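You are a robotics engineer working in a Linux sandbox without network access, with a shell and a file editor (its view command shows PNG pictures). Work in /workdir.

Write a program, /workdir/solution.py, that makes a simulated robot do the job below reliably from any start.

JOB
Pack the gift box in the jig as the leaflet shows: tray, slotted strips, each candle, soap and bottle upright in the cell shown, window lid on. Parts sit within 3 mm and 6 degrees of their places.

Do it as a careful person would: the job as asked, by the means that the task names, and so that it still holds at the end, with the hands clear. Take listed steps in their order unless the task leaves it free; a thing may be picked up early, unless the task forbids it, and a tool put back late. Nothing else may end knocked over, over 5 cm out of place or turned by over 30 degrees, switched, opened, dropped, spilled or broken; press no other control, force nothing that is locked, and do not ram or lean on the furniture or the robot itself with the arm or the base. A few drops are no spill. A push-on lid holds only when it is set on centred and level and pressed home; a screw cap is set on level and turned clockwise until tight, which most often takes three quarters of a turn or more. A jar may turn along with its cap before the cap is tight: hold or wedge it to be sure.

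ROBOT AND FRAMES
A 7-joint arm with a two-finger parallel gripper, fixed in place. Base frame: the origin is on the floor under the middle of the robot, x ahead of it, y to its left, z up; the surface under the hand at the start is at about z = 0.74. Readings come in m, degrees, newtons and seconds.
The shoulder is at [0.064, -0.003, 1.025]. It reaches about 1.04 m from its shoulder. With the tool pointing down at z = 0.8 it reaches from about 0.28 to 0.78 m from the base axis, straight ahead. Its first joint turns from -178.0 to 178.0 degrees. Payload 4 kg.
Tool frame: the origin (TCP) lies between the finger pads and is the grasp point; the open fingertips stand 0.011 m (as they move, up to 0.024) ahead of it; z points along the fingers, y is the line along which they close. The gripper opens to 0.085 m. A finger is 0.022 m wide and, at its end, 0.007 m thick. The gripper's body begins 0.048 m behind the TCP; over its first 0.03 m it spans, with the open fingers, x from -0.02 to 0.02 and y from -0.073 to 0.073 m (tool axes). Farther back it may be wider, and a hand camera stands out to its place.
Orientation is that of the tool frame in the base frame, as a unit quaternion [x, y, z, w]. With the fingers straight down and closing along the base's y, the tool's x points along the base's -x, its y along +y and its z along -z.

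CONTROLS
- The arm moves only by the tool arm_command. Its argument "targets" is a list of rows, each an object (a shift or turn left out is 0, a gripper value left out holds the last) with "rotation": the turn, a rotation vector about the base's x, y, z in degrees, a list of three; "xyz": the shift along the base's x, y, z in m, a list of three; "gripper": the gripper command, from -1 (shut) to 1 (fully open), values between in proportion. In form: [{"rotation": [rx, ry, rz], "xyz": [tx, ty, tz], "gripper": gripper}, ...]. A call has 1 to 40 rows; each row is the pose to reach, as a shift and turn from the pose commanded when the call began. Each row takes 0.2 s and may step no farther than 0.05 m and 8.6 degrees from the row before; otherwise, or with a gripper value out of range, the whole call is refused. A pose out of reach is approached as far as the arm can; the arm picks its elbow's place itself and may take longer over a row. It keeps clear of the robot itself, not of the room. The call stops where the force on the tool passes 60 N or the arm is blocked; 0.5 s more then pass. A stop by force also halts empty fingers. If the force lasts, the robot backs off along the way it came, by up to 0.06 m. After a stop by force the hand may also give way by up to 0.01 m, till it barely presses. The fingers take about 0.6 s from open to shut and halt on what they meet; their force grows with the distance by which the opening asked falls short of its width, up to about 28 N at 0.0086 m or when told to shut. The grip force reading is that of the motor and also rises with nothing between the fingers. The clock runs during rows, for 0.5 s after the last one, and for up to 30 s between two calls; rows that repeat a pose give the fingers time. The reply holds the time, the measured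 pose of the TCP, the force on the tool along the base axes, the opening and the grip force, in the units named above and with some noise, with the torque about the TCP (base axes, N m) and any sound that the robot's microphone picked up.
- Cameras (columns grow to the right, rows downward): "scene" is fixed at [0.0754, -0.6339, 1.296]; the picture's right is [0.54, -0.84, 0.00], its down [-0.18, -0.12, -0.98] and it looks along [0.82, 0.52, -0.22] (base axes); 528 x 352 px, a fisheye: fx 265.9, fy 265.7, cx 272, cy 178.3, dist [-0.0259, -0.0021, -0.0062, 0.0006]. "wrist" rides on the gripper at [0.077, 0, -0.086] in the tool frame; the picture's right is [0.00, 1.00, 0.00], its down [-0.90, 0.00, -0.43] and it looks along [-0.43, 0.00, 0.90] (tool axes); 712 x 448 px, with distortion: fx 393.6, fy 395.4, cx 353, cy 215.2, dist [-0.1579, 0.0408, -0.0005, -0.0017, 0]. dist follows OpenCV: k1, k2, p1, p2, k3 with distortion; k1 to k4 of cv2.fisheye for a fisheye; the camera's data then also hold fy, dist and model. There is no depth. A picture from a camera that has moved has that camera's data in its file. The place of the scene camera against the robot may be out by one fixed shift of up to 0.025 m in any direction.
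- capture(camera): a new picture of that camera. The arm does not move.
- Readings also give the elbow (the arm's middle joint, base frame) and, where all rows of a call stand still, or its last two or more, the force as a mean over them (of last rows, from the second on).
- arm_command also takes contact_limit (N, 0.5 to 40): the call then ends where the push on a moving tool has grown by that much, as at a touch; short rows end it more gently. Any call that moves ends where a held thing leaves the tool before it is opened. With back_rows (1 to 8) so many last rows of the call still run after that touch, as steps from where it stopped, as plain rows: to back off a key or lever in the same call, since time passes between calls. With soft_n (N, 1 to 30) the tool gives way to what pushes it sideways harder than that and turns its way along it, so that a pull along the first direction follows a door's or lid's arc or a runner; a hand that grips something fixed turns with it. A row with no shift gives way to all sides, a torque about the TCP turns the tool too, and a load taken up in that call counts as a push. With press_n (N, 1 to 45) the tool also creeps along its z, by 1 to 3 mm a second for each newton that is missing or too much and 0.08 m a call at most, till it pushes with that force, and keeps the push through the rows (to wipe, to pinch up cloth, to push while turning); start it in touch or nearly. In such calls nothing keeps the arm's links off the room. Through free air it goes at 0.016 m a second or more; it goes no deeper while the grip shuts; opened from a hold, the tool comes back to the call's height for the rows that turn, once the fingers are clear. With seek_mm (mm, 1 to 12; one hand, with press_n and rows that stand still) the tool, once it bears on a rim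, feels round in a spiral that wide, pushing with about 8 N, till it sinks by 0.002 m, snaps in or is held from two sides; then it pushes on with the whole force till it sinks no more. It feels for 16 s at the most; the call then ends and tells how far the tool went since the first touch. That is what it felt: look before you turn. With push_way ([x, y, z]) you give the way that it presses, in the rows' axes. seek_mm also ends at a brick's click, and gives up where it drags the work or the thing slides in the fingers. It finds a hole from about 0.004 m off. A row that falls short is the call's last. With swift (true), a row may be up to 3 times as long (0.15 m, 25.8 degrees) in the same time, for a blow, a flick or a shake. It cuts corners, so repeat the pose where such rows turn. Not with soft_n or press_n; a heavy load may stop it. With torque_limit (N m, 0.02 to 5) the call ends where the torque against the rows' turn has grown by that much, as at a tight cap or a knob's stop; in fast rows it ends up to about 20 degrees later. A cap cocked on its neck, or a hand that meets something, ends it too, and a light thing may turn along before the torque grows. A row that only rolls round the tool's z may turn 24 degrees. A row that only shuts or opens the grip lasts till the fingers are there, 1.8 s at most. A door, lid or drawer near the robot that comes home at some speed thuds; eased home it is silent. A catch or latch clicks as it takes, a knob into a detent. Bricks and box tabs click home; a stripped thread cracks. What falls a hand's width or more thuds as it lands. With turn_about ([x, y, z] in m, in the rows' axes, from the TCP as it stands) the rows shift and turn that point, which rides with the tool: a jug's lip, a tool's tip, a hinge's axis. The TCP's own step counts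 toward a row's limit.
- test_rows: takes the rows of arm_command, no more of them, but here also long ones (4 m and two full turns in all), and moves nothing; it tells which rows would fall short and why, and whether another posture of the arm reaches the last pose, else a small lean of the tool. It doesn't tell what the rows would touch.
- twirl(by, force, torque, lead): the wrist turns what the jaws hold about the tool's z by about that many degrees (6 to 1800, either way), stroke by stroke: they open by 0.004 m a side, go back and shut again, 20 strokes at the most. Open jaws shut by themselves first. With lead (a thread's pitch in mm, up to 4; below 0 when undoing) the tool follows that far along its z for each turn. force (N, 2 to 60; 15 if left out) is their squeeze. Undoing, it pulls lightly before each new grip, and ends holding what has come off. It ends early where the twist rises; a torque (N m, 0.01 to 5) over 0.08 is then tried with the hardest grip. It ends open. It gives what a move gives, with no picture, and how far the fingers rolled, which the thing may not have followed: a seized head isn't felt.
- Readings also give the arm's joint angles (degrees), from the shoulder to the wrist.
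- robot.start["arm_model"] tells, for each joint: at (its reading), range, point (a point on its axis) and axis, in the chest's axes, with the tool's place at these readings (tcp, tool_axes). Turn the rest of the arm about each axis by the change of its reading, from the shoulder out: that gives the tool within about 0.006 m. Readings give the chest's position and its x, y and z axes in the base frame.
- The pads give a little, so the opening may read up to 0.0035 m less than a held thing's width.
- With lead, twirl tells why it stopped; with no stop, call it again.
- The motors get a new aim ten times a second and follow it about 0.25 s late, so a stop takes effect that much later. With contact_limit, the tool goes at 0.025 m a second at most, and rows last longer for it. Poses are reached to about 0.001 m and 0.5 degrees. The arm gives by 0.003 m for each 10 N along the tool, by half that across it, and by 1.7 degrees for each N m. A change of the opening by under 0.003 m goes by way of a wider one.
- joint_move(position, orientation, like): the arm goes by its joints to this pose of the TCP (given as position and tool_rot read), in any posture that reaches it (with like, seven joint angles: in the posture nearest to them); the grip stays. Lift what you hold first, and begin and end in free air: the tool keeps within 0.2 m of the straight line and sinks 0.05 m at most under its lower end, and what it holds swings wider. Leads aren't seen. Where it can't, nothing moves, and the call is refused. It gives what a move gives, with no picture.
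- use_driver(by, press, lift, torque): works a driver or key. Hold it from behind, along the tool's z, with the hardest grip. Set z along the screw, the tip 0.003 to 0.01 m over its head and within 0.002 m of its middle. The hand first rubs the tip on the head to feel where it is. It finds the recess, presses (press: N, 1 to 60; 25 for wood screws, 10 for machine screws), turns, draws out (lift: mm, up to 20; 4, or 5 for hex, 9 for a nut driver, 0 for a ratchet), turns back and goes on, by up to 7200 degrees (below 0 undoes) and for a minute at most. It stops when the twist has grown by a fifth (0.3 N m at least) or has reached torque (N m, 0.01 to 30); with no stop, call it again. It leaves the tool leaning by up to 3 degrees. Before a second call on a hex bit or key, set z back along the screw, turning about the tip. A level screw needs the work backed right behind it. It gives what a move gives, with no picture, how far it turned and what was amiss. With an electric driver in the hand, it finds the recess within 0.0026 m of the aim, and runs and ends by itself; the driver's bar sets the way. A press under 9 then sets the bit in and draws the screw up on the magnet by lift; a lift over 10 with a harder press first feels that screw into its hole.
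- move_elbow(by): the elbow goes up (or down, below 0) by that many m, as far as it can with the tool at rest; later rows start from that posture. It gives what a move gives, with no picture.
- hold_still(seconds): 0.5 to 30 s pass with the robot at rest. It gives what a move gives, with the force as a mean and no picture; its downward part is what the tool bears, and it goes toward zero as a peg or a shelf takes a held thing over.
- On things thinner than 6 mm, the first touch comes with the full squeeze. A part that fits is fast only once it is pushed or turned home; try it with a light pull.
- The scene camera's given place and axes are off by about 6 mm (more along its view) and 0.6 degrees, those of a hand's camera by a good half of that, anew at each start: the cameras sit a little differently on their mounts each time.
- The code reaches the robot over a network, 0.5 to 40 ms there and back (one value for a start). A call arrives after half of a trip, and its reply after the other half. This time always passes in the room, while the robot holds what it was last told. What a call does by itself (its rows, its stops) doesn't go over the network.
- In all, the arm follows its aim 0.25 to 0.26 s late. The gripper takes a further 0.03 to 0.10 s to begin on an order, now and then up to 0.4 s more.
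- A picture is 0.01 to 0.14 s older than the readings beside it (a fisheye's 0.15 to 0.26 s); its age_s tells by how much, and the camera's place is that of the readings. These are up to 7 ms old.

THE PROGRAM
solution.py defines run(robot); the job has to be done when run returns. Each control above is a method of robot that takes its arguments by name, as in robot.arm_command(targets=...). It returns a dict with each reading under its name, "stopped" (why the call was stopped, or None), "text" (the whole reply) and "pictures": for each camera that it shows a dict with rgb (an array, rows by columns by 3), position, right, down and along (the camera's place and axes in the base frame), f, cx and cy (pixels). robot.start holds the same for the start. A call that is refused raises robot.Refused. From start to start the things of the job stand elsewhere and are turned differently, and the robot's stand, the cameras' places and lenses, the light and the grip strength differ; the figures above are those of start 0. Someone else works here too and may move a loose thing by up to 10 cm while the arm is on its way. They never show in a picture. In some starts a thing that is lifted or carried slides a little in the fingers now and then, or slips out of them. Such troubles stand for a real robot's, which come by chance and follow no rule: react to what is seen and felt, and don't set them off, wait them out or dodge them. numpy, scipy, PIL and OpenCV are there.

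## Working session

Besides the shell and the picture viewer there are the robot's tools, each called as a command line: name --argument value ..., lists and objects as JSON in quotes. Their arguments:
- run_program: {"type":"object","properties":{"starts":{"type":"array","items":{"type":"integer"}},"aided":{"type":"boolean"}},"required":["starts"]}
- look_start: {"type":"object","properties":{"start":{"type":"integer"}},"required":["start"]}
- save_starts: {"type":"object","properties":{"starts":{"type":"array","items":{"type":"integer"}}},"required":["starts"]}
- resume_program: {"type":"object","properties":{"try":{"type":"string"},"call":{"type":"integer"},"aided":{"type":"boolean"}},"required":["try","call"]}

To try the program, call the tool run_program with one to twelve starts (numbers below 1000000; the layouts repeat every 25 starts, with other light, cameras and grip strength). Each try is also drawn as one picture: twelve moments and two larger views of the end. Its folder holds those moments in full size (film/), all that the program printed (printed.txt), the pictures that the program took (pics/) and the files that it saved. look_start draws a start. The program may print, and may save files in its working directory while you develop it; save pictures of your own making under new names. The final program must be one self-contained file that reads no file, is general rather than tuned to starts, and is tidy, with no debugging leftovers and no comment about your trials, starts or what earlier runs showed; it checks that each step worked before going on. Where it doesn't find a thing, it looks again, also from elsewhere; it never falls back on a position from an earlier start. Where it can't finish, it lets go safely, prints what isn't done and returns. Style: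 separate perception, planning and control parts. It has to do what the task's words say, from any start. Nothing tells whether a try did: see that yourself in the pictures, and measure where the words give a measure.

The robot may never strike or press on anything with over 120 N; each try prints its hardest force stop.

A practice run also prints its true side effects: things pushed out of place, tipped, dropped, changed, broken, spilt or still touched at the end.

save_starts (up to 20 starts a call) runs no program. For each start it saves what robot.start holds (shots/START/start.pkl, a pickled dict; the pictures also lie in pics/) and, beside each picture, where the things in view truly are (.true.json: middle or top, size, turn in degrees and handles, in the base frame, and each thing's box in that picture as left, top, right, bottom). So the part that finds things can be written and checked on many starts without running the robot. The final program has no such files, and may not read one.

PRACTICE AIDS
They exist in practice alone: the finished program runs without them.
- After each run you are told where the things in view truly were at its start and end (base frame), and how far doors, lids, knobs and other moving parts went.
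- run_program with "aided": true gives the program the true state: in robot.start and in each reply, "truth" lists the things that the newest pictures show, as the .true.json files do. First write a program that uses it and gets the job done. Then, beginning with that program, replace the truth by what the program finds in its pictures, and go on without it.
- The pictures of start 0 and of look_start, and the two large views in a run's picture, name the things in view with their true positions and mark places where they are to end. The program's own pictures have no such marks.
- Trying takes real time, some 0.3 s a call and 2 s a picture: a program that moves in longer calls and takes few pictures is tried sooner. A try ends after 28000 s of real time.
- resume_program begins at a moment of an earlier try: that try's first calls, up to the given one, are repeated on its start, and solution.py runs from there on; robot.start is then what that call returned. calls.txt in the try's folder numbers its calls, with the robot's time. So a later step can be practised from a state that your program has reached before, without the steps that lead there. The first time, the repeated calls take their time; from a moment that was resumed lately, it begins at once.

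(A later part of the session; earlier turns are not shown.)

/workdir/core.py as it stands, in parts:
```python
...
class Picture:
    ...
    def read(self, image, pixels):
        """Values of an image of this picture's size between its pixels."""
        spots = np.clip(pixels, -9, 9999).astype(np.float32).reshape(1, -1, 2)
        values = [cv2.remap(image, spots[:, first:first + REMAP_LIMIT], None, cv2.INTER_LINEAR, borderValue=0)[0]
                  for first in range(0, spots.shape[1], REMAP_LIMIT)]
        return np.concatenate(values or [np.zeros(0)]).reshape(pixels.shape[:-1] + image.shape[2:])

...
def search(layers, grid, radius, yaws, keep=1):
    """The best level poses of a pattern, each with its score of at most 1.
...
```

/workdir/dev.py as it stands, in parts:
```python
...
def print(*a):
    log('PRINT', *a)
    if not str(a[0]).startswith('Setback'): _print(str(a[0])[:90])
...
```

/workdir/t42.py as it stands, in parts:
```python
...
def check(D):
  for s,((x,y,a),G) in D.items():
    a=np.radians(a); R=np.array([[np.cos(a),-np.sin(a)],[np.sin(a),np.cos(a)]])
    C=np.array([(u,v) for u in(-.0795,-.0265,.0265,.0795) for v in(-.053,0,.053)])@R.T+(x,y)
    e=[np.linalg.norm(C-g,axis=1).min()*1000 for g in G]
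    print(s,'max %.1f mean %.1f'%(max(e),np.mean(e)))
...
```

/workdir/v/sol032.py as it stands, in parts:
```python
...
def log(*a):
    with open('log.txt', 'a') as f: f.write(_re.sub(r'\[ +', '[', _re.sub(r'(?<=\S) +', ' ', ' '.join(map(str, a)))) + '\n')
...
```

```bash
cd /workdir && sed -n 437,700p src/50_job.py
```

```text
                return
            if radius:
                caught = hand.pose
                for quarter in np.split(CIRCLE * radius, 4):
                    hand.press([shifted(caught, offset + Z * (hand.aim[2, 3] - caught[2, 3])) for offset in quarter], -Z, 3.0)
                    if hand.pose[2, 3] < caught[2, 3] - 3 * MM:
                        break
        raise Misfit("the strip did not go down")

    def back_off(self):
        """After a mishap, get the hand back into free air. A lid that has caught may hang askew, and goes higher."""
        hand, part = self.hand, self.held
        hand.relax()
        if part and not self.holding():
            now = hand.pose @ self.in_hand
            part.pose = blend(now, part.pose, min(0.5, 0.12 / max(apart(now, part.pose)[0], MM)))
            part.lost, part.seat, self.held = True, None, None
            if hand.opening > 1.5 * MM:
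                hand.grip(self.grip.approach)
        if self.held in self.strips:
            self.ease_out()
        with_lid = self.held is not None and self.held is self.lid
        if with_lid or hand.pose[2, 3] < CRUISE_HEIGHT + 0.04:
            hand.feel(backed(hand.aim, 0.04), 15.0, step=10 * MM, soft_n=1.0)
            hand.aim = hand.pose
        if with_lid:
            hand.follow(straight(hand.aim, raised(hand.aim, 0.04)))

    def let_go(self):
        """Before giving up, set down whatever the hand holds, if need be right where it is."""
        self.back_off()
        if not self.held:
            return
        try:
            self.put_down(self.places_for(self.held))
        except Trouble:
            if self.held:
                self.hand.feel(raised(self.hand.aim, TABLE_HEIGHT - self.hand.aim[2, 3]), 3.0, step=10 * MM)
                self.release()


# ======================================================================================
# The job: the steps of the leaflet
# ======================================================================================

STRIP_SEATS = ([("long", frame((0, y * CELL, TRAY_FLOOR))) for y in (0.5, -0.5)]
               + [("short", flat((x * CELL, 0, TRAY_FLOOR), 90)) for x in (-1, 0, 1)])
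CELL_SEATS = {cell: frame(cell_centre(*cell) + Z * TRAY_FLOOR) for cell in product(range(3), range(4))}
LID_SEAT = frame(Z * TRAY_STEP)
SETBACKS = 10


def misplacement(pose, goal, half=(0.0, 0.0)):
    """How far the worst corner of a part lies beside its place."""
    corners = np.array(list(product((-half[0], half[0]), (-half[1], half[1]), [0.0])))
    return norm((place(pose, corners) - place(goal, corners))[:, :2]).max()


def occupant(parts, seat):
    return next((part for part in parts if part and part.seat is not None and np.allclose(part.seat, seat)), None)


class Packer(Handler):
    """Each step checks its result, and is taken up again whenever that result does not hold."""

    def __init__(self, robot):
        super().__init__(robot)
        self.centred = self.checked = False

    def pending(self):
        """The name and the action of each step that is still to do, in their order."""
        steps = [("finding the jig", self.jig is not None, self.locate_jig),
                 ("reading the leaflet", self.layout, self.read_leaflet),
                 ("finding the strips and the lid", self.lid, self.locate_rack_and_lid),
                 ("finding the tray and the goods", self.tray, self.locate_tray_and_goods),
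                 ("putting the tray into the jig", occupant([self.tray], frame()), self.pack_tray)]
        steps += [(f"setting in strip {index + 1}", occupant(self.strips, seat), partial(self.pack_strip, kind, seat))
                  for index, (kind, seat) in enumerate(STRIP_SEATS)]
        steps += [("centring the tray", self.centred, self.centre_tray)]
        steps += [(f"filling row {cell[0] + 1}, column {cell[1] + 1}", occupant(self.goods, seat), partial(self.pack_good, cell))
                  for cell, seat in CELL_SEATS.items()]
        steps += [("checking the goods", self.checked, self.check_goods),
                  ("putting the lid on", occupant([self.lid], LID_SEAT), self.pack_lid)]
        return [(name, action) for name, done, action in steps if not done]

    def recover(self):
        """After a mishap: empty the hand, find what has gone astray, and clear the jig."""
        self.back_off()
        self.checked = False
        if self.held:
            self.put_down(self.places_for(self.held))
        if self.tray is None:
            return
        for part in self.parts():
            if part.lost and part in self.goods and sum(good.kind == part.kind for good in self.goods) > 4:
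                self.goods.remove(part)
            elif part.lost:
                self.seek(part)
        if self.tray.seat is None:
            self.centred = False
            self.tray.seat = frame() if self.in_jig(self.tray.pose) else None
        for part, seat in ((self.lid, LID_SEAT), (self.tray, frame())):
            if part.seat is None and clearance(place(part.pose, part_skin(part.kind)), [room_above(self.jig)], 1.0) < 0:
                self.fetch(part, self.jig @ seat, aside=True)
        if self.tray.seat is not None:
            self.measure_tray()
            if all(good.seat is None for good in self.goods):
                self.press_strips()

    def pack_tray(self):
        self.measure_jig()
        self.fetch(self.tray, self.jig)
        goal, _ = self.carry(self.jig)
        if not self.lower_onto(goal, BLOCK_HEIGHT, 5.0):
            self.allow_for_sag(goal[2, 3])
            if not self.lower_onto(goal, BLOCK_HEIGHT, 5.0):
                raise Trouble("the tray does not go into the jig")
        self.release()
        self.measure_tray()
        self.tray.seat = frame()

    def pack_strip(self, kind, seat):
        strip = next(strip for strip in reversed(self.strips) if strip.kind == kind and strip.seat is None)
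        self.fetch(strip, self.tray.pose @ seat)
        for tries_left in (2, 1, 0):
            try:
                self.slot_in(self.carry_to_tray(seat))
                break
            except Misfit:
                if not (tries_left and self.holding()):
                    raise
                self.back_off()
                self.square_strip([pose for pose in self.places_for(strip) if tilt(pose) < 45])
        strip.seat = seat
        self.release()

    def press_strips(self):
        """Press on the outer crossings, where one strip may have lifted another, and feel that they are down."""
        for long_seat, short_seat in ((STRIP_SEATS[a][1], STRIP_SEATS[b][1]) for a, b in ((0, 2), (1, 2), (1, 4), (0, 4))):
            under, over = occupant(self.strips, long_seat), occupant(self.strips, short_seat)
            above = place(self.tray.pose, (short_seat[0, 3], long_seat[1, 3], TRAY_HEIGHT + MM))
            tool = poke(above, range(0, 360, 45), self.obstacles(), self.hand.aim) if under else None
            if tool is None:
                continue
            self.travel(raised(tool, 0.035), 0.0)
            self.hand.feel(raised(tool, -8 * MM), 10.0, step=8 * MM)
            if self.hand.pose[2, 3] > tool[2, 3] + 2 * MM:
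                strip = over or under
                strip.lost, strip.seat = True, None
                raise Trouble(f"the {strip.name} stands proud")

    def centre_tray(self):
        """The tray has some play between the jig's blocks."""
        self.press_strips()
        for nudges_left in (2, 1, 0):
            self.measure_tray()
            if not nudges_left or misplacement(self.tray.pose, self.jig, TRAY_HALF - CELL / 2) < 1.5 * MM:
                break
            self.nudge(self.tray, self.jig)
        self.centred = True

    def choose_good(self, kind, goal):
        """A good that is lost or lies on the tray goes first, and otherwise the handiest."""
        def cost(good):
            if good.lost or outside(*local(self.tray.pose, good.middle)[:2], JIG_HALF) < 0:
                return -1
            return choose_grip(good, goal, self.obstacles(but=good), self.hand.aim).cost

        if not any(good.kind == kind and good.seat is None for good in self.goods):
            self.goods.append(Part(kind, self.bench @ frame(X * 0.3), lost=True))
        return min((good for good in self.goods if good.kind == kind and good.seat is None), key=cost)

    def midway(self, seat):
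        """The tray has some play, so a good is stood midway between its places as reckoned from the tray and from the jig."""
        return blend(seat, self.jig_in_tray @ seat, 0.5)

    def astray(self, good):
        return any(misplacement(good.pose, self.tray.pose @ seat) > 2 * MM for seat in (good.seat, self.jig_in_tray @ good.seat))

    def pack_good(self, cell):
        seat = CELL_SEATS[cell]
        good = self.choose_good(self.layout[cell], self.tray.pose @ seat)
        self.fetch(good, self.tray.pose @ seat)
        goal = self.carry_to_tray(self.midway(seat))
        if self.hand.feel(self.carrying(raised(goal, TRAY_HEIGHT + 6 * MM)), 3.0, step=10 * MM) > 5 * MM:
            raise Trouble(f"something lies in the {good.name}'s way")
        self.set_down(goal)
        good.seat = seat
        self.release()
        self.centre_good(good)

    def measure_goods(self, goods, *pictures):
        """Correct the poses of packed goods from pictures. Returns those that were not seen standing in their cells."""
        self.track_tray(*pictures)
        poses = [refit_in_cell(Part(good.kind, self.tray.pose @ good.seat), pictures) for good in goods]
        for good, pose in zip(goods, poses):
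            good.pose = good.pose if pose is None else pose
        return [good for good, pose in zip(goods, poses) if pose is None]

    def centre_good(self, good):
        """From above a packed good, measure it against its cell, and shift it until it stands in the middle."""
        for nudges_left in (2, 1, 0):
            if self.measure_goods([good], self.hand.look()) and self.measure_goods([good], *self.view_round(good.top, 0.22)):
                good.lost, good.seat = True, None
                raise Trouble(f"the {good.name} does not stand in its cell")
            if not (nudges_left and self.astray(good)):
                return
            self.nudge(good, self.tray.pose @ self.midway(good.seat))

    def check_goods(self):
        """Measure all goods at once from three sides, which is more exact, and shift those that need it."""
        goods = [occupant(self.goods, seat) for seat in CELL_SEATS.values()]
        self.measure_tray()
        for nudges_left in (3, 2, 1, 0):
            unseen = self.measure_goods(goods, *self.view_round(self.tray.top, 0.27))
            strays = [good for good in goods if nudges_left and good not in unseen and self.astray(good)]
            for good in strays:
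                self.nudge(good, self.tray.pose @ self.midway(good.seat))
            if not strays:
                break
        for good in unseen:
            self.travel(viewpoint(good.top, 0.18, self.obstacles(), pitch=0))
            self.centre_good(good)
        self.checked = True

    def pack_lid(self):
        self.fetch(self.lid, self.tray.pose @ LID_SEAT)
        goal, _ = self.carry(self.tray.pose @ LID_SEAT)
        if not self.lower_onto(goal, TRAY_HEIGHT - TRAY_STEP, 11.0):
            raise Trouble("the lid does not go on")
        self.release()
        pose = refit_seated_lid(goal, [self.view(self.lid.top, 0.28, spin=polar(self.hand.aim)[3])])
        if pose is None or misplacement(pose, goal) > 4 * MM:
            self.lid.lost = True
            raise Trouble("the lid does not sit on the tray")
        self.lid.seat = LID_SEAT


def run(robot):
    packer, setbacks, upset = Packer(robot), Counter(), False
    while pending := packer.pending():
        name, action = pending[0]
        try:
            packer.recover() if upset else action()
            upset = False
        except (Trouble, ValueError, IndexError, cv2.error) as trouble:  # an odd picture can upset a fit, too
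            setbacks[name], upset = setbacks[name] + 1, True
            print(f"Setback while {name}: {trouble}.")
            if setbacks[name] > SETBACKS:
                with suppress(Trouble):
                    packer.let_go()
                print(f"Stopped. Not done: {'; '.join(name for name, _ in pending)}.")
                return
    print("The gift box is packed.")
```

```bash
cd /workdir && cat src/40_control.py && grep -n "def route" -B3 -A45 src/30_planning.py; grep -n "^HOVER\|^RUN_IN\|HOVER =" src/*.py
```

```text
# ======================================================================================
# Control
# ======================================================================================

class Hand:
    """Moves the arm and the gripper, and keeps the latest readings."""

    def __init__(self, robot):
        self.robot, self.camera = robot, Camera()
        self._read(robot.start)
        self.aim, self.squeezing, self.touched = self.pose, False, False
        self.tool_in_camera = inverse(frame(LENS, self.pose[:3, :3].T @ camera_pose(robot.start["pictures"]["wrist"])[:3, :3]))

    def _read(self, reply):
        self.pose = frame(reply["position"], Rotation.from_quat(reply["tool_rot"]).as_matrix())
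        self.opening, self.force, self.moment = reply["gripper_width"], np.array(reply["wrist_force"]), np.array(reply["moment"])
        self.joints, self.stopped = np.array(reply["joint angles"]), reply["stopped"]

    def _call(self, control, **arguments):
        try:
            reply = getattr(self.robot, control)(**arguments)
        except self.robot.Refused as refusal:
            raise Trouble(f"the robot refused: {refusal}") from refusal
        if "position" in reply:
            self._read(reply)
        return reply

    def look(self):
        data = self._call("capture", camera="wrist")["pictures"]["wrist"]
        self.pose = camera_pose(data) @ self.tool_in_camera
        return Picture(data, self.camera, self.pose, self.opening)

    def follow(self, path, opening=None, **options):
        """Pass through poses, one row each. Returns whether the robot got to the end."""
        self.squeezing = self.squeezing if opening is None else opening == 0
        while path:
            rows = []
            for pose in path[:40]:
                swing = turn_vector(pose[:3, :3] @ self.aim[:3, :3].T)
                if norm(swing) > 165:
                    break
                rows.append({"xyz": (pose[:3, 3] - self.aim[:3, 3]).tolist(), "rotation": swing.tolist()})
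                if opening is not None:
                    rows[-1]["gripper"] = float(np.clip(2 * opening / WIDE_OPEN - 1, -1, 1))
            fell_short = "out of reach" in self._call("arm_command", targets=rows, **options)["text"]
            last, path = path[len(rows) - 1], path[len(rows):]
            miss = apart(self.pose, last)[0]
            self.aim = self.pose if self.stopped or fell_short or miss > 20 * MM else last
            if self.stopped or miss > 8 * MM:
                return False
        return True

    def move(self, path, opening=None):
        if not self.follow(path, opening):
            raise Trouble(f"a move ended early ({self.stopped})")

    def travel(self, path, opening):
        """In free air the hand is where it was told to be, which rids its aim of what pressing has left in it."""
        self.aim = self.pose
        self.move(path, opening)
        self.raise_elbow()

    def raise_elbow(self):
        """From move to move the elbow drifts sideways, until a joint would meet its stop."""
        if abs(self.joints[2]) > 22:
            self._call("move_elbow", by=0.3)
        self.aim = self.pose

    def go(self, goal, opening=None):
        self.move(straight(self.aim, goal), opening)

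    def settle(self, goal, within=0.9 * MM):
        """The arm wanders a little while it moves; take that out by small steps, unless something resists."""
        limit = norm(self.force) + 3.0
        for _ in range(4):
            shift, swing = apart(self.pose, goal)
            if (shift < within and swing < 0.5) or norm(self.force) > limit:
                break
            self.aim = self.pose
            self.go(blend(self.pose, goal, 0.8))
        self.aim = self.pose

    def feel(self, goal, force, step=5 * MM, **options):
        """Move slowly toward a pose until something pushes back. Returns how much of the way was left."""
        shift, swing = apart(self.aim, goal)
        way, count = unit(goal[:3, 3] - self.aim[:3, 3]), int(np.ceil(max(shift / step, swing / 1.5, 1)))
        path = [blend(self.aim, goal, (k + 1) / count) for k in range(count)]
        self.touched = not self.follow(path, contact_limit=force, **options)
        left = (goal[:3, 3] - self.pose[:3, 3]) @ way
        if left > 3 * MM:
            self.relax()
        return left

    def relax(self):
        """Stop straining toward an aim that was not reached."""
        if apart(self.pose, self.aim)[0] > 2 * MM:
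            self.follow(straight(self.aim, self.pose))
        self.aim = self.pose

    def press(self, path, way, force):
        """Follow a path while pushing another way with a steady force."""
        self.follow(path, press_n=force, push_way=list(map(float, way)))
        self.aim = self.pose

    def bearing_point(self, height):
        """Where, at a given height, the thing that the hand presses down is borne."""
        lever = np.cross(self.force, self.moment) / max(self.force @ self.force, 1.0)
        return self.pose[:3, 3] + lever + self.force * (height - self.pose[2, 3] - lever[2]) / max(self.force[2], 1.0)

    def load(self):
        """The weight that hangs on the hand."""
        return -self._call("hold_still", seconds=3.0)["mean force"][2]

    def grip(self, opening):
        self.follow([self.aim], opening)

    def swing_to(self, tool):
        """Go to a pose by the joints, with the elbow up."""
        self._call("joint_move", position=tool[:3, 3].tolist(), like=posture(tool)[0].tolist(),
                   orientation=Rotation.from_matrix(tool[:3, :3]).as_quat().tolist())
        self.aim = self.pose


169-    return [from_polar(first + share * change) for share in eased(rows)]
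170-
171-
172:def route(start, goal, points, obstacles):
173-    """A path up, over and down for a hand whose surface, with its load, is `points`."""
174-    def aloft(tool, height):
175-        return raised(tool, max(0.0, height - place(tool, points)[:, 2].min()))
176-
177-    def drawn_in(tool, radius, slant):
178-        values = polar(tool)
179-        return from_polar([values[0], min(values[1], radius), *values[2:4], *values[4:] * slant])
180-
181-    ways = product((9, 0.62, 0.55, 0.48), (0, 0.02, 0.05, 0.12, -0.025, -0.05), (1, 0))
182-    for radius, extra, slant in sorted(ways, key=lambda way: max(way[1], -10 * way[1]) - min(way[0], 0.7) - 0.3 * way[2]):
183-        first, last = aloft(start, CRUISE_HEIGHT + extra), aloft(goal, CRUISE_HEIGHT + extra)
184-        stops = [first, drawn_in(first, radius, slant), drawn_in(last, radius, slant), last]
185-        over = [pose for a, b in zip(stops, stops[1:]) if not np.allclose(a, b, atol=1e-4) for pose in arc(a, b)]
186-        room = min(0.008, *(0.8 * clearance(place(end, points), obstacles, 1.0) for end in (first, last)))
187-        new = over + ([first] if first[2, 3] > start[2, 3] else [])
188-        if (room > 0.003 and all(reachable(pose, strict=False) for pose in new)
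189-                and all(clearance(place(pose, points), obstacles, room) >= room for pose in over)):
190-            up, down = (straight(a, b) if abs(a[2, 3] - b[2, 3]) > 0.1 * MM else [] for a, b in ((start, first), (last, goal)))
191-            return up + over + down
192-    raise OutOfReach("there is no free path")
193-
194-
195-def viewpoint(target, distance, obstacles, spin=0.0, pitch=-20.0, lean=0.0):
196-    """A pose from which the camera sees `target`; `lean` tips its gaze away from the robot."""
197-    azimuth, points = bearing(target - SHOULDER), hand_skin(WIDE_OPEN)
198-    for share, extra in product((1, 0.6, 0), sorted(range(-40, 41, 5), key=abs)):
199-        axes = turn(Z * azimuth) @ turn(Y * -(lean + extra)) @ hand_axes(share * spin, pitch)
200-        tool = frame(target - axes @ (LENS + SIGHT * distance), axes)
201-        if reachable(tool) and clearance(place(tool, points), obstacles, 0.02) >= 0.02:
202-            return tool
203-    raise OutOfReach("there is no place to look from")
204-
205-
206-# ======================================================================================
207-# Planning: grasps
208-# ======================================================================================
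209-
210-# The tool's pose in the part's frame, the width between the pads when they hold it, the openings
211-# for taking it and for letting it go, and how much this grip is disliked. The fingers go
212-# `deeper` if there is room, and as they close they may `lift` the part into another pose.
213-Grip = namedtuple("Grip", "tool width approach release cost deeper lift", defaults=[0.0, np.eye(4)])
214-# A grip with its cost where it is used, the likeness of the part that it refers to, and where it is to go.
215-Choice = namedtuple("Choice", "cost grip pose goal", defaults=[np.inf, None, None, None])
216-DIP_ANGLE = {"long": 6.0, "short": 10.0}
217-OVERHANG = 68 * MM  # of a wall or strip beyond the fingers, so that its end is in the picture
src/30_planning.py:9:HOVER, CRUISE_HEIGHT = 0.075, TABLE_HEIGHT + 0.085
src/30_planning.py:218:RUN_IN, LEDGE_OVERHANG = 28 * MM, 14 * MM
```

```bash
cd /workdir && cat tr.sh; cat t49.py | head -30; cat t42.py; ls runs | wc -l; ls runs/*/log.txt | wc -l; sed -n 140,171p src/30_planning.py
```

```text
#!/bin/bash
# troubles of a run
for d in /workdir/runs/$1_start*; do echo "== ${d##*/}: $(grep -h 'TROUBLE\|Error' $d/log.txt | grep -v 'raise ' | sed 's/TROUBLE //; s/pack_//g; s/; the commanded.*one//' | cut -c1-${2:-90} | uniq -c | sed 's/^ *//' | head -${3:-8} | tr '\n' '|')"; done
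from t42 import check
check({
162:((.385,.579,-45),[(.405,.635),(.328,.562),(.367,.599),(.291,.599),(.329,.637),(.366,.524),(.404,.486),(.441,.6),(.479,.562),(.405,.56)]),
163:((.383,.507,-45),[(.402,.564),(.439,.526),(.364,.527),(.402,.414),(.325,.489),(.477,.488),(.402,.489),(.44,.452),(.364,.601),(.289,.526)]),
164:((.63,.187,-90),[(.628,.161),(.576,.215),(.576,.161),(.577,.108),(.629,.109),(.682,.108),(.576,.268),(.629,.267),(.628,.214),(.682,.214)]),
165:((.63,.237,-90),[(.629,.21),(.63,.316),(.682,.158),(.577,.315),(.577,.263),(.683,.316),(.578,.157),(.682,.21),(.576,.209),(.683,.263)]),
166:((.347,.402,-45),[(.252,.421),(.403,.421),(.328,.346),(.366,.384),(.402,.345),(.329,.495),(.366,.459),(.29,.459),(.328,.419),(.365,.308)]),
167:((.312,.508,-45),[(.33,.565),(.368,.526),(.292,.602),(.331,.489),(.256,.489),(.294,.451),(.331,.414),(.256,.564),(.404,.489),(.219,.527)]),
168:((.58,.139,-90),[(.526,.058),(.58,.218),(.633,.218),(.634,.165),(.58,.06),(.633,.058),(.526,.217),(.527,.165),(.58,.165),(.579,.111)]),
169:((.383,.508,-45),[(.29,.526),(.44,.527),(.364,.601),(.402,.413),(.326,.488),(.477,.488),(.401,.564),(.44,.451),(.365,.525),(.402,.489)]),
170:((.581,.139,-90),[(.528,.059),(.528,.165),(.634,.218),(.581,.112),(.634,.111),(.527,.113),(.528,.218),(.58,.218),(.634,.058),(.634,.165)]),
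171:((.347,.402,-45),[(.254,.42),(.291,.458),(.442,.382),(.367,.457),(.404,.345),(.33,.419),(.367,.308),(.292,.382),(.328,.495),(.367,.382)]),
172:((.579,.288,-90),[(.526,.368),(.631,.261),(.633,.367),(.58,.262),(.579,.369),(.579,.314),(.632,.314),(.578,.208),(.632,.209),(.526,.208)]),
173:((.53,.238,-90),[(.475,.159),(.476,.264),(.584,.318),(.53,.21),(.583,.213),(.477,.212),(.581,.264),(.529,.158),(.53,.265),(.476,.318)]),
})
import numpy as np
D={
150:((.582,.138,-90),[(.583,.112),(.582,.218),(.634,.218),(.636,.166),(.529,.164),(.582,.164),(.529,.058),(.636,.111),(.529,.112),(.528,.218)]),
151:((.58,.188,-90),[(.527,.268),(.581,.269),(.579,.214),(.58,.162),(.633,.162),(.633,.108),(.527,.109),(.579,.109),(.634,.268),(.633,.214)]),
152:((.679,.187,-90),[(.626,.107),(.68,.108),(.732,.108),(.626,.268),(.679,.267),(.625,.16),(.68,.16),(.732,.161),(.679,.215),(.732,.214)]),
153:((.311,.438,-45),[(.218,.457),(.256,.42),(.293,.531),(.33,.419),(.367,.381),(.404,.419),(.329,.344),(.367,.456),(.292,.382),(.33,.493)]),
154:((.347,.473,-45),[(.254,.491),(.404,.492),(.33,.49),(.367,.454),(.292,.529),(.33,.415),(.366,.378),(.292,.452),(.329,.566),(.366,.529)]),
155:((.382,.508,-45),[(.288,.526),(.439,.525),(.363,.526),(.4,.488),(.44,.451),(.363,.451),(.4,.413),(.326,.565),(.365,.601),(.401,.564)]),
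156:((.311,.437,-45),[(.331,.493),(.368,.456),(.294,.531),(.33,.419),(.367,.381),(.292,.381),(.217,.455),(.255,.493),(.406,.417),(.331,.342)]),
157:((.58,.237,-90),[(.526,.317),(.633,.211),(.634,.317),(.527,.157),(.58,.317),(.58,.263),(.633,.264),(.581,.158),(.528,.211),(.58,.211)]),
158:((.312,.507,-45),[(.33,.412),(.368,.45),(.406,.488),(.33,.487),(.256,.488),(.292,.45),(.217,.526),(.368,.525),(.293,.601),(.33,.563)]),
159:((.345,.472,135),[(.25,.491),(.401,.491),(.326,.415),(.363,.377),(.288,.452),(.438,.453),(.363,.528),(.4,.416),(.326,.565),(.363,.453)]),
160:((.383,.436,-45),[(.401,.418),(.327,.492),(.364,.379),(.401,.493),(.439,.455),(.476,.419),(.403,.342),(.44,.38),(.364,.456),(.29,.455)]),
161:((.58,.237,90),[(.527,.159),(.634,.213),(.633,.318),(.579,.211),(.526,.264),(.528,.211),(.634,.264),(.581,.158),(.58,.264),(.528,.318)]),
}
def check(D):
  for s,((x,y,a),G) in D.items():
    a=np.radians(a); R=np.array([[np.cos(a),-np.sin(a)],[np.sin(a),np.cos(a)]])
    C=np.array([(u,v) for u in(-.0795,-.0265,.0265,.0795) for v in(-.053,0,.053)])@R.T+(x,y)
    e=[np.linalg.norm(C-g,axis=1).min()*1000 for g in G]
    print(s,'max %.1f mean %.1f'%(max(e),np.mean(e)))
if __name__=='__main__': check(D)
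225
157
        speeds = np.minimum(1, np.minimum(np.arange(count) + 1, count - np.arange(count)) / 2.5)
        if speeds.sum() >= rows:
            return np.cumsum(speeds) / speeds.sum()
        count += 1


def straight(start, goal):
    shift, swing = apart(start, goal)
    return [blend(start, goal, share) for share in eased(max(shift / ROW_SHIFT, swing / ROW_TURN))]


def polar(tool):
    """Bearing and distance from the arm's first axis, height, heading against the bearing, pitch and roll."""
    offset = tool[:3, 3] - SHOULDER
    heading, pitch, roll = Rotation.from_matrix(tool[:3, :3] @ turn(X * 180)).as_euler("ZYX", degrees=True)
    return np.array([bearing(offset), norm(offset[:2]), tool[2, 3], wrap(heading - bearing(offset)), pitch, roll])


def from_polar(values):
    azimuth, radius, height, spin, pitch, roll = values
    position = SHOULDER * (1, 1, 0) + turn(Z * azimuth) @ (radius, 0, height)
    return frame(position, hand_axes(azimuth + spin, pitch) @ turn(X * roll))


def arc(start, goal):
    """A path round the arm's first axis, on which the wrist never winds past its stop."""
    first, change = polar(start), polar(goal) - polar(start)
    probes = [from_polar(first + share * change) for share in np.linspace(0, 1, 9)]
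    rows = 8 * np.max([np.divide(apart(a, b), (ROW_SHIFT, ROW_TURN)) for a, b in zip(probes, probes[1:])])
    return [from_polar(first + share * change) for share in eased(rows)]
```

```bash
cd /workdir && python3 - <<'E'
import re,glob
for f in sorted(glob.glob('runs/*/log.txt')):
    L=open(f).read().split('\n')
    take=None
    for i,l in enumerate(L):
        if l.startswith('TAKE'): take=l
        if 'left the' in l and l.startswith('TROUBLE') and take and take.split()[1] in('soap','candle','bottle'):
            prev=[x for x in L[max(0,i-3):i] if x.startswith('#')][-1]
            p=re.search(r'p\[([^\]]*)\]',prev)
            n=re.search(r' n(\d+)',prev); row=re.search(r'row (\d+)',l)
            kind=take.split()[1]
            found=[x for x in L[i:i+120] if x.strip().startswith('find_part '+kind) and 'None' not in x]
            g=re.search(r'\[([^\]]*)\] yaw \S+ lean \[([^\]]*)\]',found[0]) if found else None
            print(f[5:-8],kind,'from',re.search(r'\[([^\]]*)\]',take).group(1),'| row',row.group(1) if row else None,'/',n.group(1) if n else None,'| hand',p.group(1) if p else None,'| found',g.groups() if g else None)
E
```

```text
030_start3 bottle from 498.5 -87.3 -13.4 | row 17 / 18 | hand 121.3 64.2 146.6 | found ('298.8 35.8 -8.4', '-0.01 -0.02')
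030_start3 soap from 388.1 -29.6 -8.5 | row 10 / 16 | hand 247.1 21.9 135.8 | found ('390.1 -30.9 -9.7', '0. -0.')
047_start106 bottle from -3.3 -173.2 -14.4 | row 9 / 10 | hand -46.3 -74.4 146.4 | found ('6.5 -156.2 -15.1', '-0.01 -0.01')
047_start106 soap from 182.7 48.9 -9.8 | row 10 / 10 | hand 59.2 -20.4 139.6 | found ('158.1 62.1 3.2', '-82.08 39.48')
049_start110 bottle from 532.8 96.8 -15.  | row 8 / 22 | hand 471.1 105.2 146.1 | found ('522.3 88.7 -15.3', '0.01 -0.01')
050_start117 soap from 526. -68.7 -14.1 | row None / 1 | hand 384.5 26. 134.4 | found ('527.5 -43.5 3.2', '-88.89 11.84')
050_start117 soap from 436.2 -106. -7.6 | row 13 / 20 | hand 244.5 23. 136.4 | found ('349.4 -17.6 -10. ', '0.01 0.01')
050_start117 bottle from 98.8 -178.5 -14.1 | row None / 1 | hand -78.2 1.1 147.9 | found ('-42.7 -26.1 39.1', '0.01 0.02')
050_start117 bottle from 188.6 -123.4 -7.2 | row None / 1 | hand 113.7 -31.1 146.7 | found ('180.6 -116.2 -10.3', '-0.2 -14.87')
050_start118 candle from 354.6 -194.5 -7.9 | row None / 1 | hand 66.3 39.3 135.5 | found ('233.4 -41.6 -8.8', '-0.01 -0.03')
050_start118 candle from 356.8 -123.2 -9.  | row None / 1 | hand 303.1 -70. 133.5 | found ('358.6 -128.1 -8.1', '-0. -0.01')
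050_start118 candle from 221.4 -185.9 -9.  | row None / 1 | hand -24. 52. 142. | found ('49.2 15.2 38.7', '-0. -0.01')
050_start119 soap from -7.7 -183. -14.5 | row None / 1 | hand -79.1 53.3 140.3 | found ('-80.1 37.9 27.7', '-46.87 4.5 ')
050_start119 bottle from 303.4 -108.9 10.6 | row None / 1 | hand 27.4 48.2 149.4 | found ('181.8 0. 9.7', '6.25 89.78')
050_start119 soap from 539.8 -113.9 -14.3 | row None / 1 | hand 349. 7.3 136.7 | found ('541.4 -95.8 -15.9', '0. -0.')
050_start120 soap from 88.2 -165.2 -15.4 | row None / 1 | hand -79.6 54.8 140.2 | found ('-22.9 -1.8 3.4', '0.01 0.01')
050_start120 bottle from 370. -160.2 -8.5 | row None / 1 | hand 187.3 3.3 145.  | found ('318.9 -93.2 -8.3', '0.02 -0.03')
050_start120 bottle from 211.8 -61.9 -7.7 | row None / 1 | hand 56.3 -2.6 144.2 | found ('220.3 -63.7 -9.3', '-0. -0.02')
050_start120 bottle from 320.3 -94.1 -8.6 | row 8 / 16 | hand 281.4 -66.1 141.  | found ('324.7 -86.9 -8.7', '-0. 0.')
050_start121 candle from 515.3 -65.6 -13.9 | row None / 1 | hand -27. 54.4 140.1 | found ('149.3 75.2 3.7', '-10.2 79.49')
050_start121 bottle from 67.4 -203.4 -14.9 | row None / 1 | hand -77.4 0.5 147.7 | found ('-76.8 6.7 2.6', '0.01 0.01')
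050_start121 candle from 427.7 -122.1 -7.2 | row None / 1 | hand 25.5 1.1 140.1 | found ('77.9 3.2 1.5', '-0. 0.01')
050_start122 bottle from 492.8 -203.5 -13.4 | row None / 1 | hand 460.6 -144.4 140.9 | found ('492.2 -189.6 -14.6', '-0.01 -0.01')
050_start123 soap from 335.2 -32.3 -8.6 | row None / 1 | hand -61.8 57.9 142.1 | found ('232. 65.5 -25.3', '16.86 1.4 ')
050_start123 soap from 138.6 -155.6 -15.5 | row None / 1 | hand -69.2 44.4 140.2 | found ('72.8 -70.4 29.4', '-52.18 -1.56')
050_start123 bottle from 528.5 -121.3 -15.  | row 8 / 17 | hand 469.2 -70.4 141.4 | found ('534.3 -117.8 -13.9', '0.01 -0.01')
050_start123 bottle from 76. -166.7 -14.2 | row None / 1 | hand 79.5 0.6 148.9 | found ('68.9 -141.1 3.3', '88.86 -16.89')
050_start124 soap from 55.3 -171.4 -14.7 | row None / 1 | hand -50.7 14.1 139.2 | found ('43.2 -138.4 -16. ', '0. -0.')
050_start124 soap from 376.3 -89.3 -8.9 | row None / 1 | hand 13.9 55.8 139.8 | found ('168.6 -7.5 -13.9', '0.16 -9.59')
050_start124 soap from -99.3 -163.8 -10.2 | row None / 1 | hand -90.3 4.9 140.3 | found ('-86.6 -168.1 -17. ', '-0.01 -0.02')
053_start117 soap from 429.7 -46.1 -7.1 | row None / 1 | hand 357.8 -3.4 133.5 | found ('432. -45.5 -10.1', '-0.01 -0.02')
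053_start117 soap from 524.3 -68.8 -13.1 | row 9 / 19 | hand 435.4 -16.6 133.6 | found ('537.3 -62.6 -16.4', '0. -0.01')
053_start117 soap from 537.8 -62.3 -16.7 | row None / 1 | hand -26.1 0.2 140.  | found ('-10.5 5.5 28.9', '4.58 -49.16')
053_start117 candle from 315.1 -207.8 -9.9 | row None / 1 | hand 190.8 -98.9 139.3 | found None
053_start118 bottle from 246.4 -109.4 -8.5 | row None / 1 | hand -26.6 -54. 147.3 | found ('-19.1 -58. 14.5', '-1.91 -36.1 ')
053_start120 candle from 221.9 -161.8 -7.5 | row None / 1 | hand -23.7 53.8 139.5 | found ('-22.2 55.1 2.3', '-0. 0.01')
053_start120 candle from 192.3 132. -7.4 | row 7 / 11 | hand 174.5 112.3 130.3 | found ('170. 129.7 -11.2', '0.66 -12.05')
053_start125 bottle from 357.6 -123.9 -8.2 | row None / 1 | hand 25.9 53.2 147.8 | found ('34. 48.5 3.1', '-0.02 0.01')
053_start126 soap from 90.4 -153.1 -15.2 | row None / 1 | hand 79.7 54.7 141.6 | found ('84.1 18.2 28.5', '49.63 -2.17')
053_start126 soap from 84.4 18.5 29.  | row None / 1 | hand 73.2 56.8 142.6 | found ('72.5 18.1 28.3', '49.27 0.28')
053_start126 bottle from 343.1 -23.1 -7.8 | row None / 1 | hand -79.7 0.6 146.6 | found ('-6.3 20.6 39.6', '-0. 0.01')
053_start127 bottle from 514.6 -71.1 -13.7 | row None / 1 | hand 402.5 -4.8 142.7 | found ('510.7 -50.7 -14.9', '0.01 -0.02')
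053_start127 soap from 181.7 -174.8 -8.4 | row None / 1 | hand -26.2 0.5 140.6 | found ('77.2 -68.5 28. ', '-49.43 0.25')
053_start127 candle from 341.3 -113.7 -9.5 | row None / 1 | hand 25.9 0.7 140.4 | found ('108.7 -9.5 38.7', '-0.01 0.03')
053_start128 candle from 50. -167.1 -14.2 | row None / 1 | hand 20.1 -79. 134.5 | found ('54.6 -178.7 -14.1', '-0.01 -0.01')
053_start128 soap from 317.4 -85.9 -8.2 | row None / 1 | hand 76.7 55.5 143.6 | found ('178.5 41.3 3.6', '-48.42 -54.46')
053_start128 soap from 386.5 -31.4 -7.5 | row None / 1 | hand 131.3 50.6 139.3 | found ('338.1 -3.3 -9.5', '0.01 0. ')
053_start128 soap from -40.1 -178.6 -14.3 | row 8 / 13 | hand -30.8 -136.3 134.9 | found ('-36.7 -194. -15.6', '-0.01 -0. ')
053_start129 bottle from 364.8 -62.3 -7.3 | row None / 1 | hand 79.1 1.8 148.4 | found ('164. 1.7 9.1', '4.13 -48.37')
053_start129 candle from 252. -184.1 -7.5 | row None / 1 | hand -30.4 -54.7 138.6 | found ('227. -104.8 10.8', '1.61 -90.81')
053_start129 bottle from -317.2 -125.6 16.9 | row None / 1 | hand -56.4 -51.6 155.2 | found ('-35.5 -86.6 39.6', '-64.57 9.29')
062_start1014 soap from 523.1 -132.9 -11.4 | row 9 / 22 | hand 453.6 -64.9 135.2 | found ('522.1 -132. -16.1', '0. 0.')
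062_start1014 soap from 81. -193.8 -15.3 | row 8 / 11 | hand 50.1 -128.5 137.1 | found ('74.4 -189.8 -15.3', '-0. -0.')
062_start1081 soap from 259.6 -164. -8.9 | row 7 / 17 | hand 247.9 -145.4 133.2 | found ('258.2 -165.5 -10. ', '-0. 0.01')
062_start1081 soap from 62.4 164.1 -15.1 | row 9 / 10 | hand -20.7 112.2 136.3 | found ('53. 180.5 -15.4', '0.02 0. ')
062_start1081 bottle from 539.6 -142.8 -12.5 | row 18 / 21 | hand 99.6 -7.2 146.2 | found ('289.4 -28.4 10.2', '70.6 57.17')
062_start131 soap from 260.1 -162.7 -8.2 | row 14 / 17 | hand 75.2 4.8 140.2 | found ('178.8 -52.5 2.1', '9.53 -64.75')
073_start164 soap from 79.7 -194. -14.5 | row 9 / 12 | hand 74.6 -116.2 137.1 | found ('80.5 -191.4 -15.6', '-0.02 0.01')
073_start164 bottle from 204.3 42.6 -8.9 | row 7 / 13 | hand 167.2 44.8 142.8 | found ('198.5 36.1 -8.3', '-0.01 -0.01')
073_start164 bottle from 199. 36.5 -8.3 | row 7 / 12 | hand 167.1 38.8 141.5 | found ('197.6 36.4 -8.3', '-0.01 -0.01')
073_start164 bottle from 198.3 36.3 -8.4 | row 8 / 12 | hand 128.1 39.1 143.4 | found ('198.1 35.9 -8.3', '-0.02 -0.02')
073_start165 soap from 524.9 -131.8 -14.7 | row 11 / 23 | hand 412.2 -31.2 137.  | found ('494.3 -102.2 -15.4', '-0.01 -0.01')
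073_start166 bottle from -19.1 -202.1 -14.4 | row 9 / 12 | hand -15.7 -120.6 143.8 | found ('-37.5 -203.2 -13.9', '-0.02 0. ')
073_start170 soap from -38.6 -160. -14.7 | row 8 / 12 | hand -27.8 -122.9 135.4 | found ('-51.6 -152.4 -16.3', '-0.02 -0. ')
073_start170 bottle from 527.7 -128.8 -13.9 | row 9 / 20 | hand 424.7 -60.5 140.8 | found ('520.7 -150.1 -14.1', '0. -0.02')
073_start172 bottle from 193.7 -133.4 -7.5 | row 9 / 12 | hand 104.8 -88. 143.  | found ('220.2 -120.9 8. ', '-47.83 75.98')
```

```bash
cd /workdir && cat > t50.py <<'E'
from t42 import check
check({
174:((.383,.508,-45),[(.289,.527),(.326,.488),(.364,.602),(.402,.414),(.326,.564),(.364,.527),(.402,.564),(.438,.526),(.365,.451),(.402,.49)]),
175:((.58,.139,-90),[(.579,.112),(.579,.219),(.633,.219),(.633,.166),(.634,.113),(.58,.165),(.526,.059),(.579,.058),(.526,.112),(.526,.218)]),
177:((.679,.187,-90),[(.627,.107),(.626,.213),(.732,.266),(.627,.266),(.679,.266),(.626,.161),(.678,.16),(.733,.161),(.679,.214),(.732,.214)]),
178:((.312,.437,-45),[(.332,.418),(.255,.418),(.292,.53),(.218,.456),(.369,.38),(.406,.417),(.331,.343),(.368,.456),(.294,.38),(.331,.493)]),
179:((.347,.473,-45),[(.366,.528),(.403,.492),(.328,.49),(.253,.492),(.29,.529),(.327,.416),(.366,.379),(.291,.453),(.328,.566),(.365,.454)]),
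180:((.384,.506,-45),[(.289,.525),(.44,.526),(.365,.525),(.403,.487),(.44,.45),(.365,.45),(.402,.413),(.327,.563),(.366,.601),(.402,.562)]),
181:((.312,.437,-45),[(.33,.493),(.368,.455),(.293,.53),(.331,.417),(.256,.492),(.292,.456),(.33,.344),(.367,.38),(.406,.418),(.219,.456)]),
182:((.58,.238,-90),[(.579,.211),(.58,.159),(.526,.213),(.527,.159),(.58,.318),(.632,.16),(.527,.319),(.632,.212),(.579,.265),(.632,.266)]),
183:((.313,.507,-45),[(.331,.414),(.256,.489),(.407,.487),(.219,.526),(.369,.525),(.293,.45),(.331,.562),(.368,.45),(.294,.6),(.331,.487)]),
184:((.348,.472,-45),[(.367,.528),(.405,.491),(.329,.415),(.368,.378),(.292,.454),(.329,.49),(.254,.489),(.404,.416),(.329,.566),(.366,.453)]),
185:((.383,.437,-45),[(.402,.419),(.44,.381),(.364,.381),(.289,.456),(.326,.494),(.476,.419),(.402,.345),(.44,.457),(.364,.457),(.401,.494)]),
})
E
python3 t50.py; cat mont.py; python3 - <<'E'
import glob,cv2,numpy as np
ims=[]
for d in sorted(glob.glob('/workdir/runs/074_start*')):
    im=cv2.imread(sorted(glob.glob(d+'/pics/*wrist.png'))[-1]); im=cv2.resize(im,(534,336))
    cv2.putText(im,d[-3:],(5,25),0,0.9,(0,255,255),2); ims.append(im)
cv2.imwrite('/workdir/v/end074.png',np.vstack([np.hstack(ims[i:i+3]) for i in range(0,12,3)]))
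E
```

```text
174 max 1.5 mean 0.8
175 max 1.8 mean 1.0
177 max 1.1 mean 0.7
178 max 1.4 mean 0.9
179 max 1.8 mean 0.9
180 max 1.5 mean 0.8
181 max 1.4 mean 1.0
182 max 1.8 mean 1.2
183 max 1.5 mean 1.1
184 max 1.8 mean 0.8
185 max 1.7 mean 1.0
import sys, cv2, numpy as np
def mont(files, out, cols=3, scale=1.0):
    ims=[cv2.imread(f) if isinstance(f,str) else f for f in files]
    ims=[cv2.resize(i,None,fx=scale,fy=scale,interpolation=cv2.INTER_AREA if scale<1 else cv2.INTER_CUBIC) for i in ims]
    h=max(i.shape[0] for i in ims); w=max(i.shape[1] for i in ims)
    rows=(len(ims)+cols-1)//cols
    M=np.zeros((rows*h,cols*w,3),np.uint8)
    for k,i in enumerate(ims):
        M[k//cols*h:k//cols*h+i.shape[0],k%cols*w:k%cols*w+i.shape[1]]=i
    cv2.imwrite(out,M)
if __name__=='__main__':
    mont(sys.argv[4:],sys.argv[1],int(sys.argv[2]),float(sys.argv[3]))
```

View /workdir/v/end074.png

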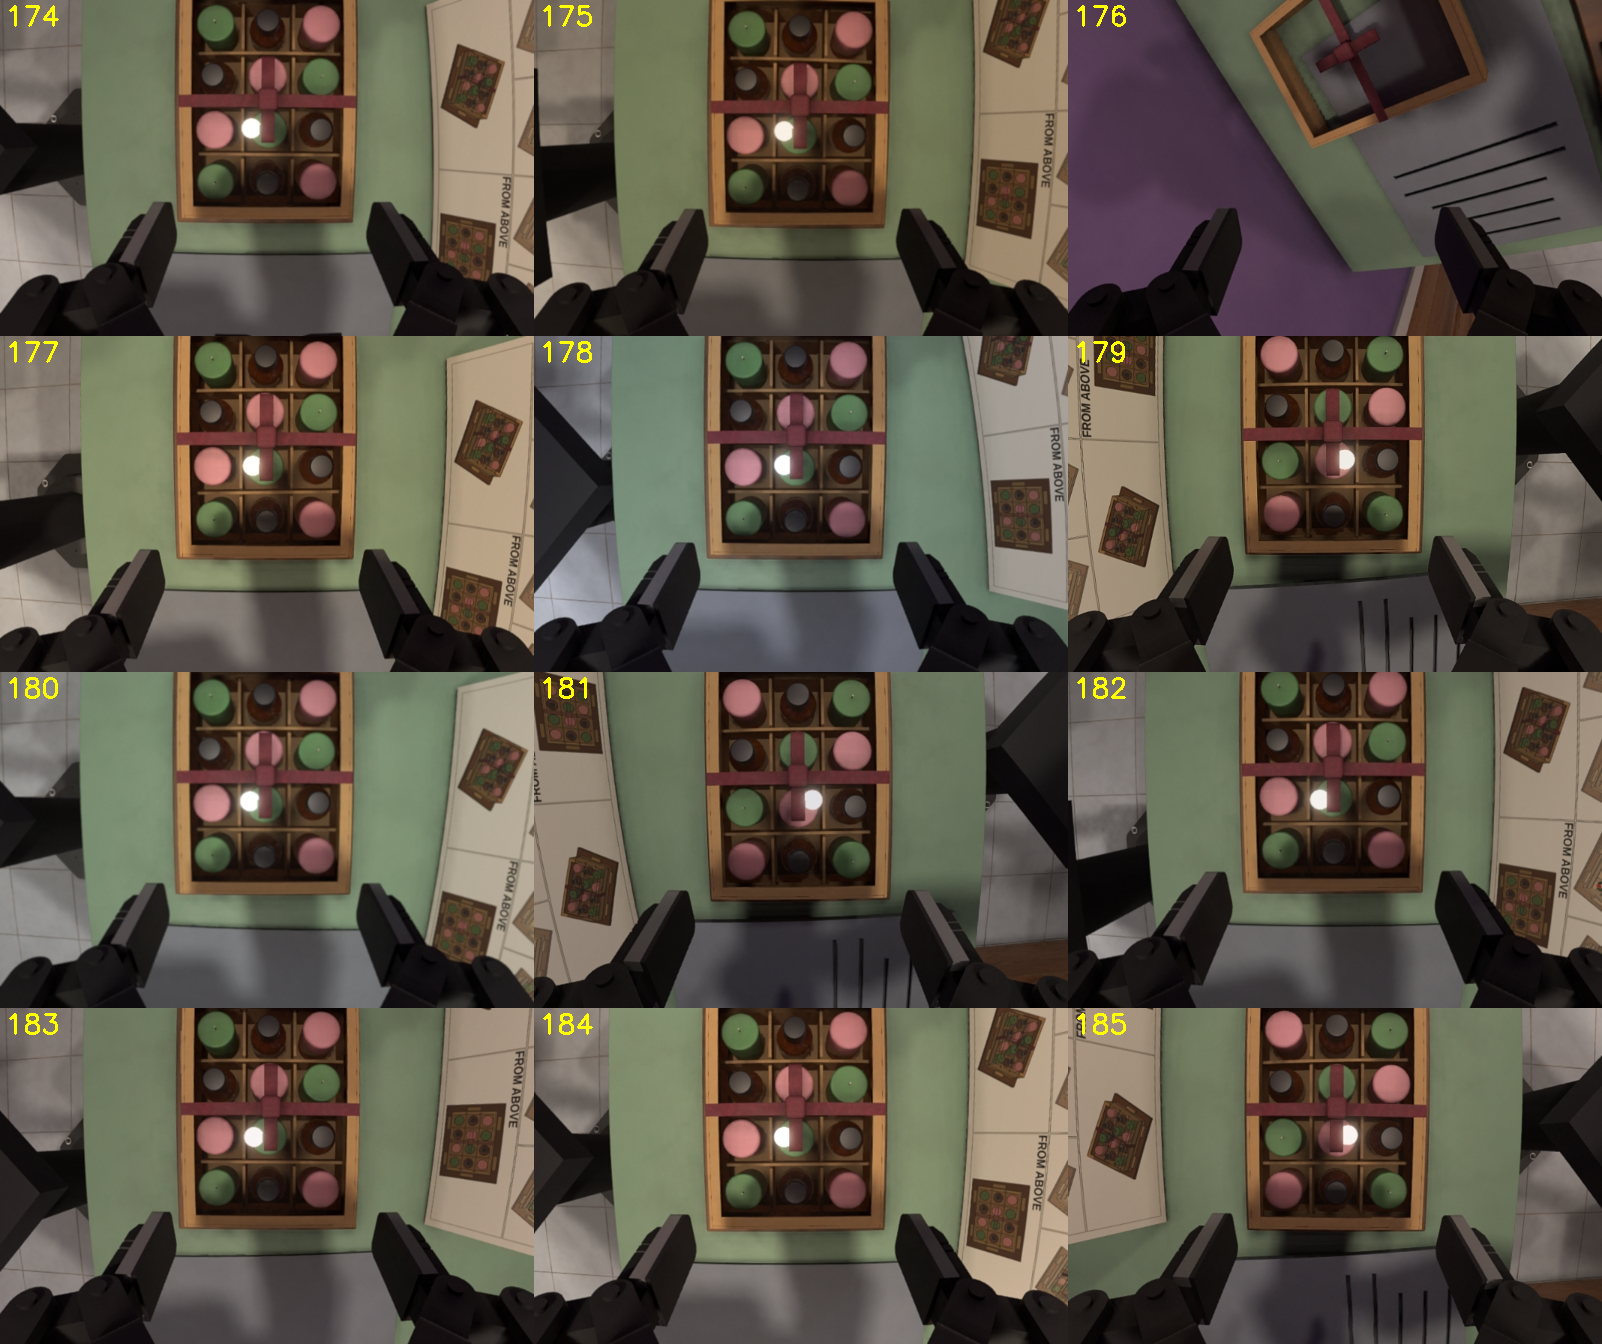

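```bash
cd /workdir && md5sum solution.py final_v8.py && echo "--- comments" && grep -n "#" solution.py | grep -v "====" | cut -c1-170 && echo "--- suspicious words" ; grep -n -i -w "trial\|trials\|debug\|todo\|truth\|aided\|pickle\|imwrite\|imread\|sleep\|earlier\|practice" solution.py; echo "--- unused names"; python3 - <<'E'
import ast,re,collections
src=open('/workdir/solution.py').read(); t=ast.parse(src)
words=collections.Counter(re.findall(r'[A-Za-z_]\w*',src))
names=set()
for n in ast.walk(t):
    if isinstance(n,(ast.FunctionDef,ast.ClassDef)): names.add(n.name)
    if isinstance(n,(ast.Import,ast.ImportFrom)): names|={a.asname or a.name for a in n.names}
for n in t.body:
    if isinstance(n,ast.Assign):
        names|={m.id for tg in n.targets for m in ast.walk(tg) if isinstance(m,ast.Name)}
print([n for n in names if words[n]<2])
E
for s in 174 175 176 177 178 179 180 181 182 183 184 185; do echo "$s: $(grep -c 'left the tool' runs/074_start$s/printed.txt) slips, $(grep -c Setback runs/074_start$s/printed.txt) setbacks; $(tail -1 runs/074_start$s/printed.txt | cut -c1-40)"; done
```

```text
4adc1ddfb643a3ca0714e390c3cf4b4f  solution.py
4adc1ddfb643a3ca0714e390c3cf4b4f  final_v8.py
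--- comments
24:# Every part has its origin in the middle of its underside and its x along its length;
25:# the jig has it on top of its board. Pairs are half a length and half a width.
91:# Geometry
193:# Perception: pictures
196:# A colour is a stretch in the plane (log red/green, log blue/green), which shade hardly
197:# changes, with a tolerance. The bench top serves as the white balance.
212:REMAP_LIMIT = 30000  # OpenCV looks up no more points in a row
341:# Perception: fitting the edges of a known shape to pictures
344:# Points on edges, in a part's frame, with the edges' direction and the way out of the face
345:# that they bound. `look` is that face's colour, "bright" (brighter than what lies beyond)
346:# or "any".
531:# Perception: searching the bench for a shape
589:# Perception: the jig, the tray, the strips and the lid
593:# For each of the jig's blocks, the middle of its outer side, the way out of that side and the way along it.
745:# Perception: the goods and the leaflet
968:# Perception: parts that have fallen, in any pose
1223:# Perception: keeping track of a part
1323:# Planning: what the arm reaches, and the room that the hand and the things take up
1332:# A box, or the cylinder within it, given by two corners in the frame `pose`.
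1451:# Planning: paths and viewpoints
1528:# Planning: grasps
1531:# The tool's pose in the part's frame, the width between the pads when they hold it, the openings
1532:# for taking it and for letting it go, and how much this grip is disliked. The fingers go
1533:# `deeper` if there is room, and as they close they may `lift` the part into another pose.
1535:# A grip with its cost where it is used, the likeness of the part that it refers to, and where it is to go.
1538:OVERHANG = 68 * MM  # of a wall or strip beyond the fingers, so that its end is in the picture
1768:# Control
1891:# The job: looking round
2062:# The job: taking things and putting them down
2368:# The job: the steps of the leaflet
2571:        except (Trouble, ValueError, IndexError, cv2.error) as trouble:  # an odd picture can upset a fit, too
--- suspicious words
--- unused names
[]
174: 0 slips, 0 setbacks; The gift box is packed.
175: 1 slips, 1 setbacks; The gift box is packed.
176: 2 slips, 12 setbacks; Stopped. Not done: filling row 1, column
177: 0 slips, 0 setbacks; The gift box is packed.
178: 0 slips, 0 setbacks; The gift box is packed.
179: 0 slips, 0 setbacks; The gift box is packed.
180: 0 slips, 0 setbacks; The gift box is packed.
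181: 0 slips, 0 setbacks; The gift box is packed.
182: 0 slips, 1 setbacks; The gift box is packed.
183: 0 slips, 0 setbacks; The gift box is packed.
184: 2 slips, 2 setbacks; The gift box is packed.
185: 0 slips, 0 setbacks; The gift box is packed.
```

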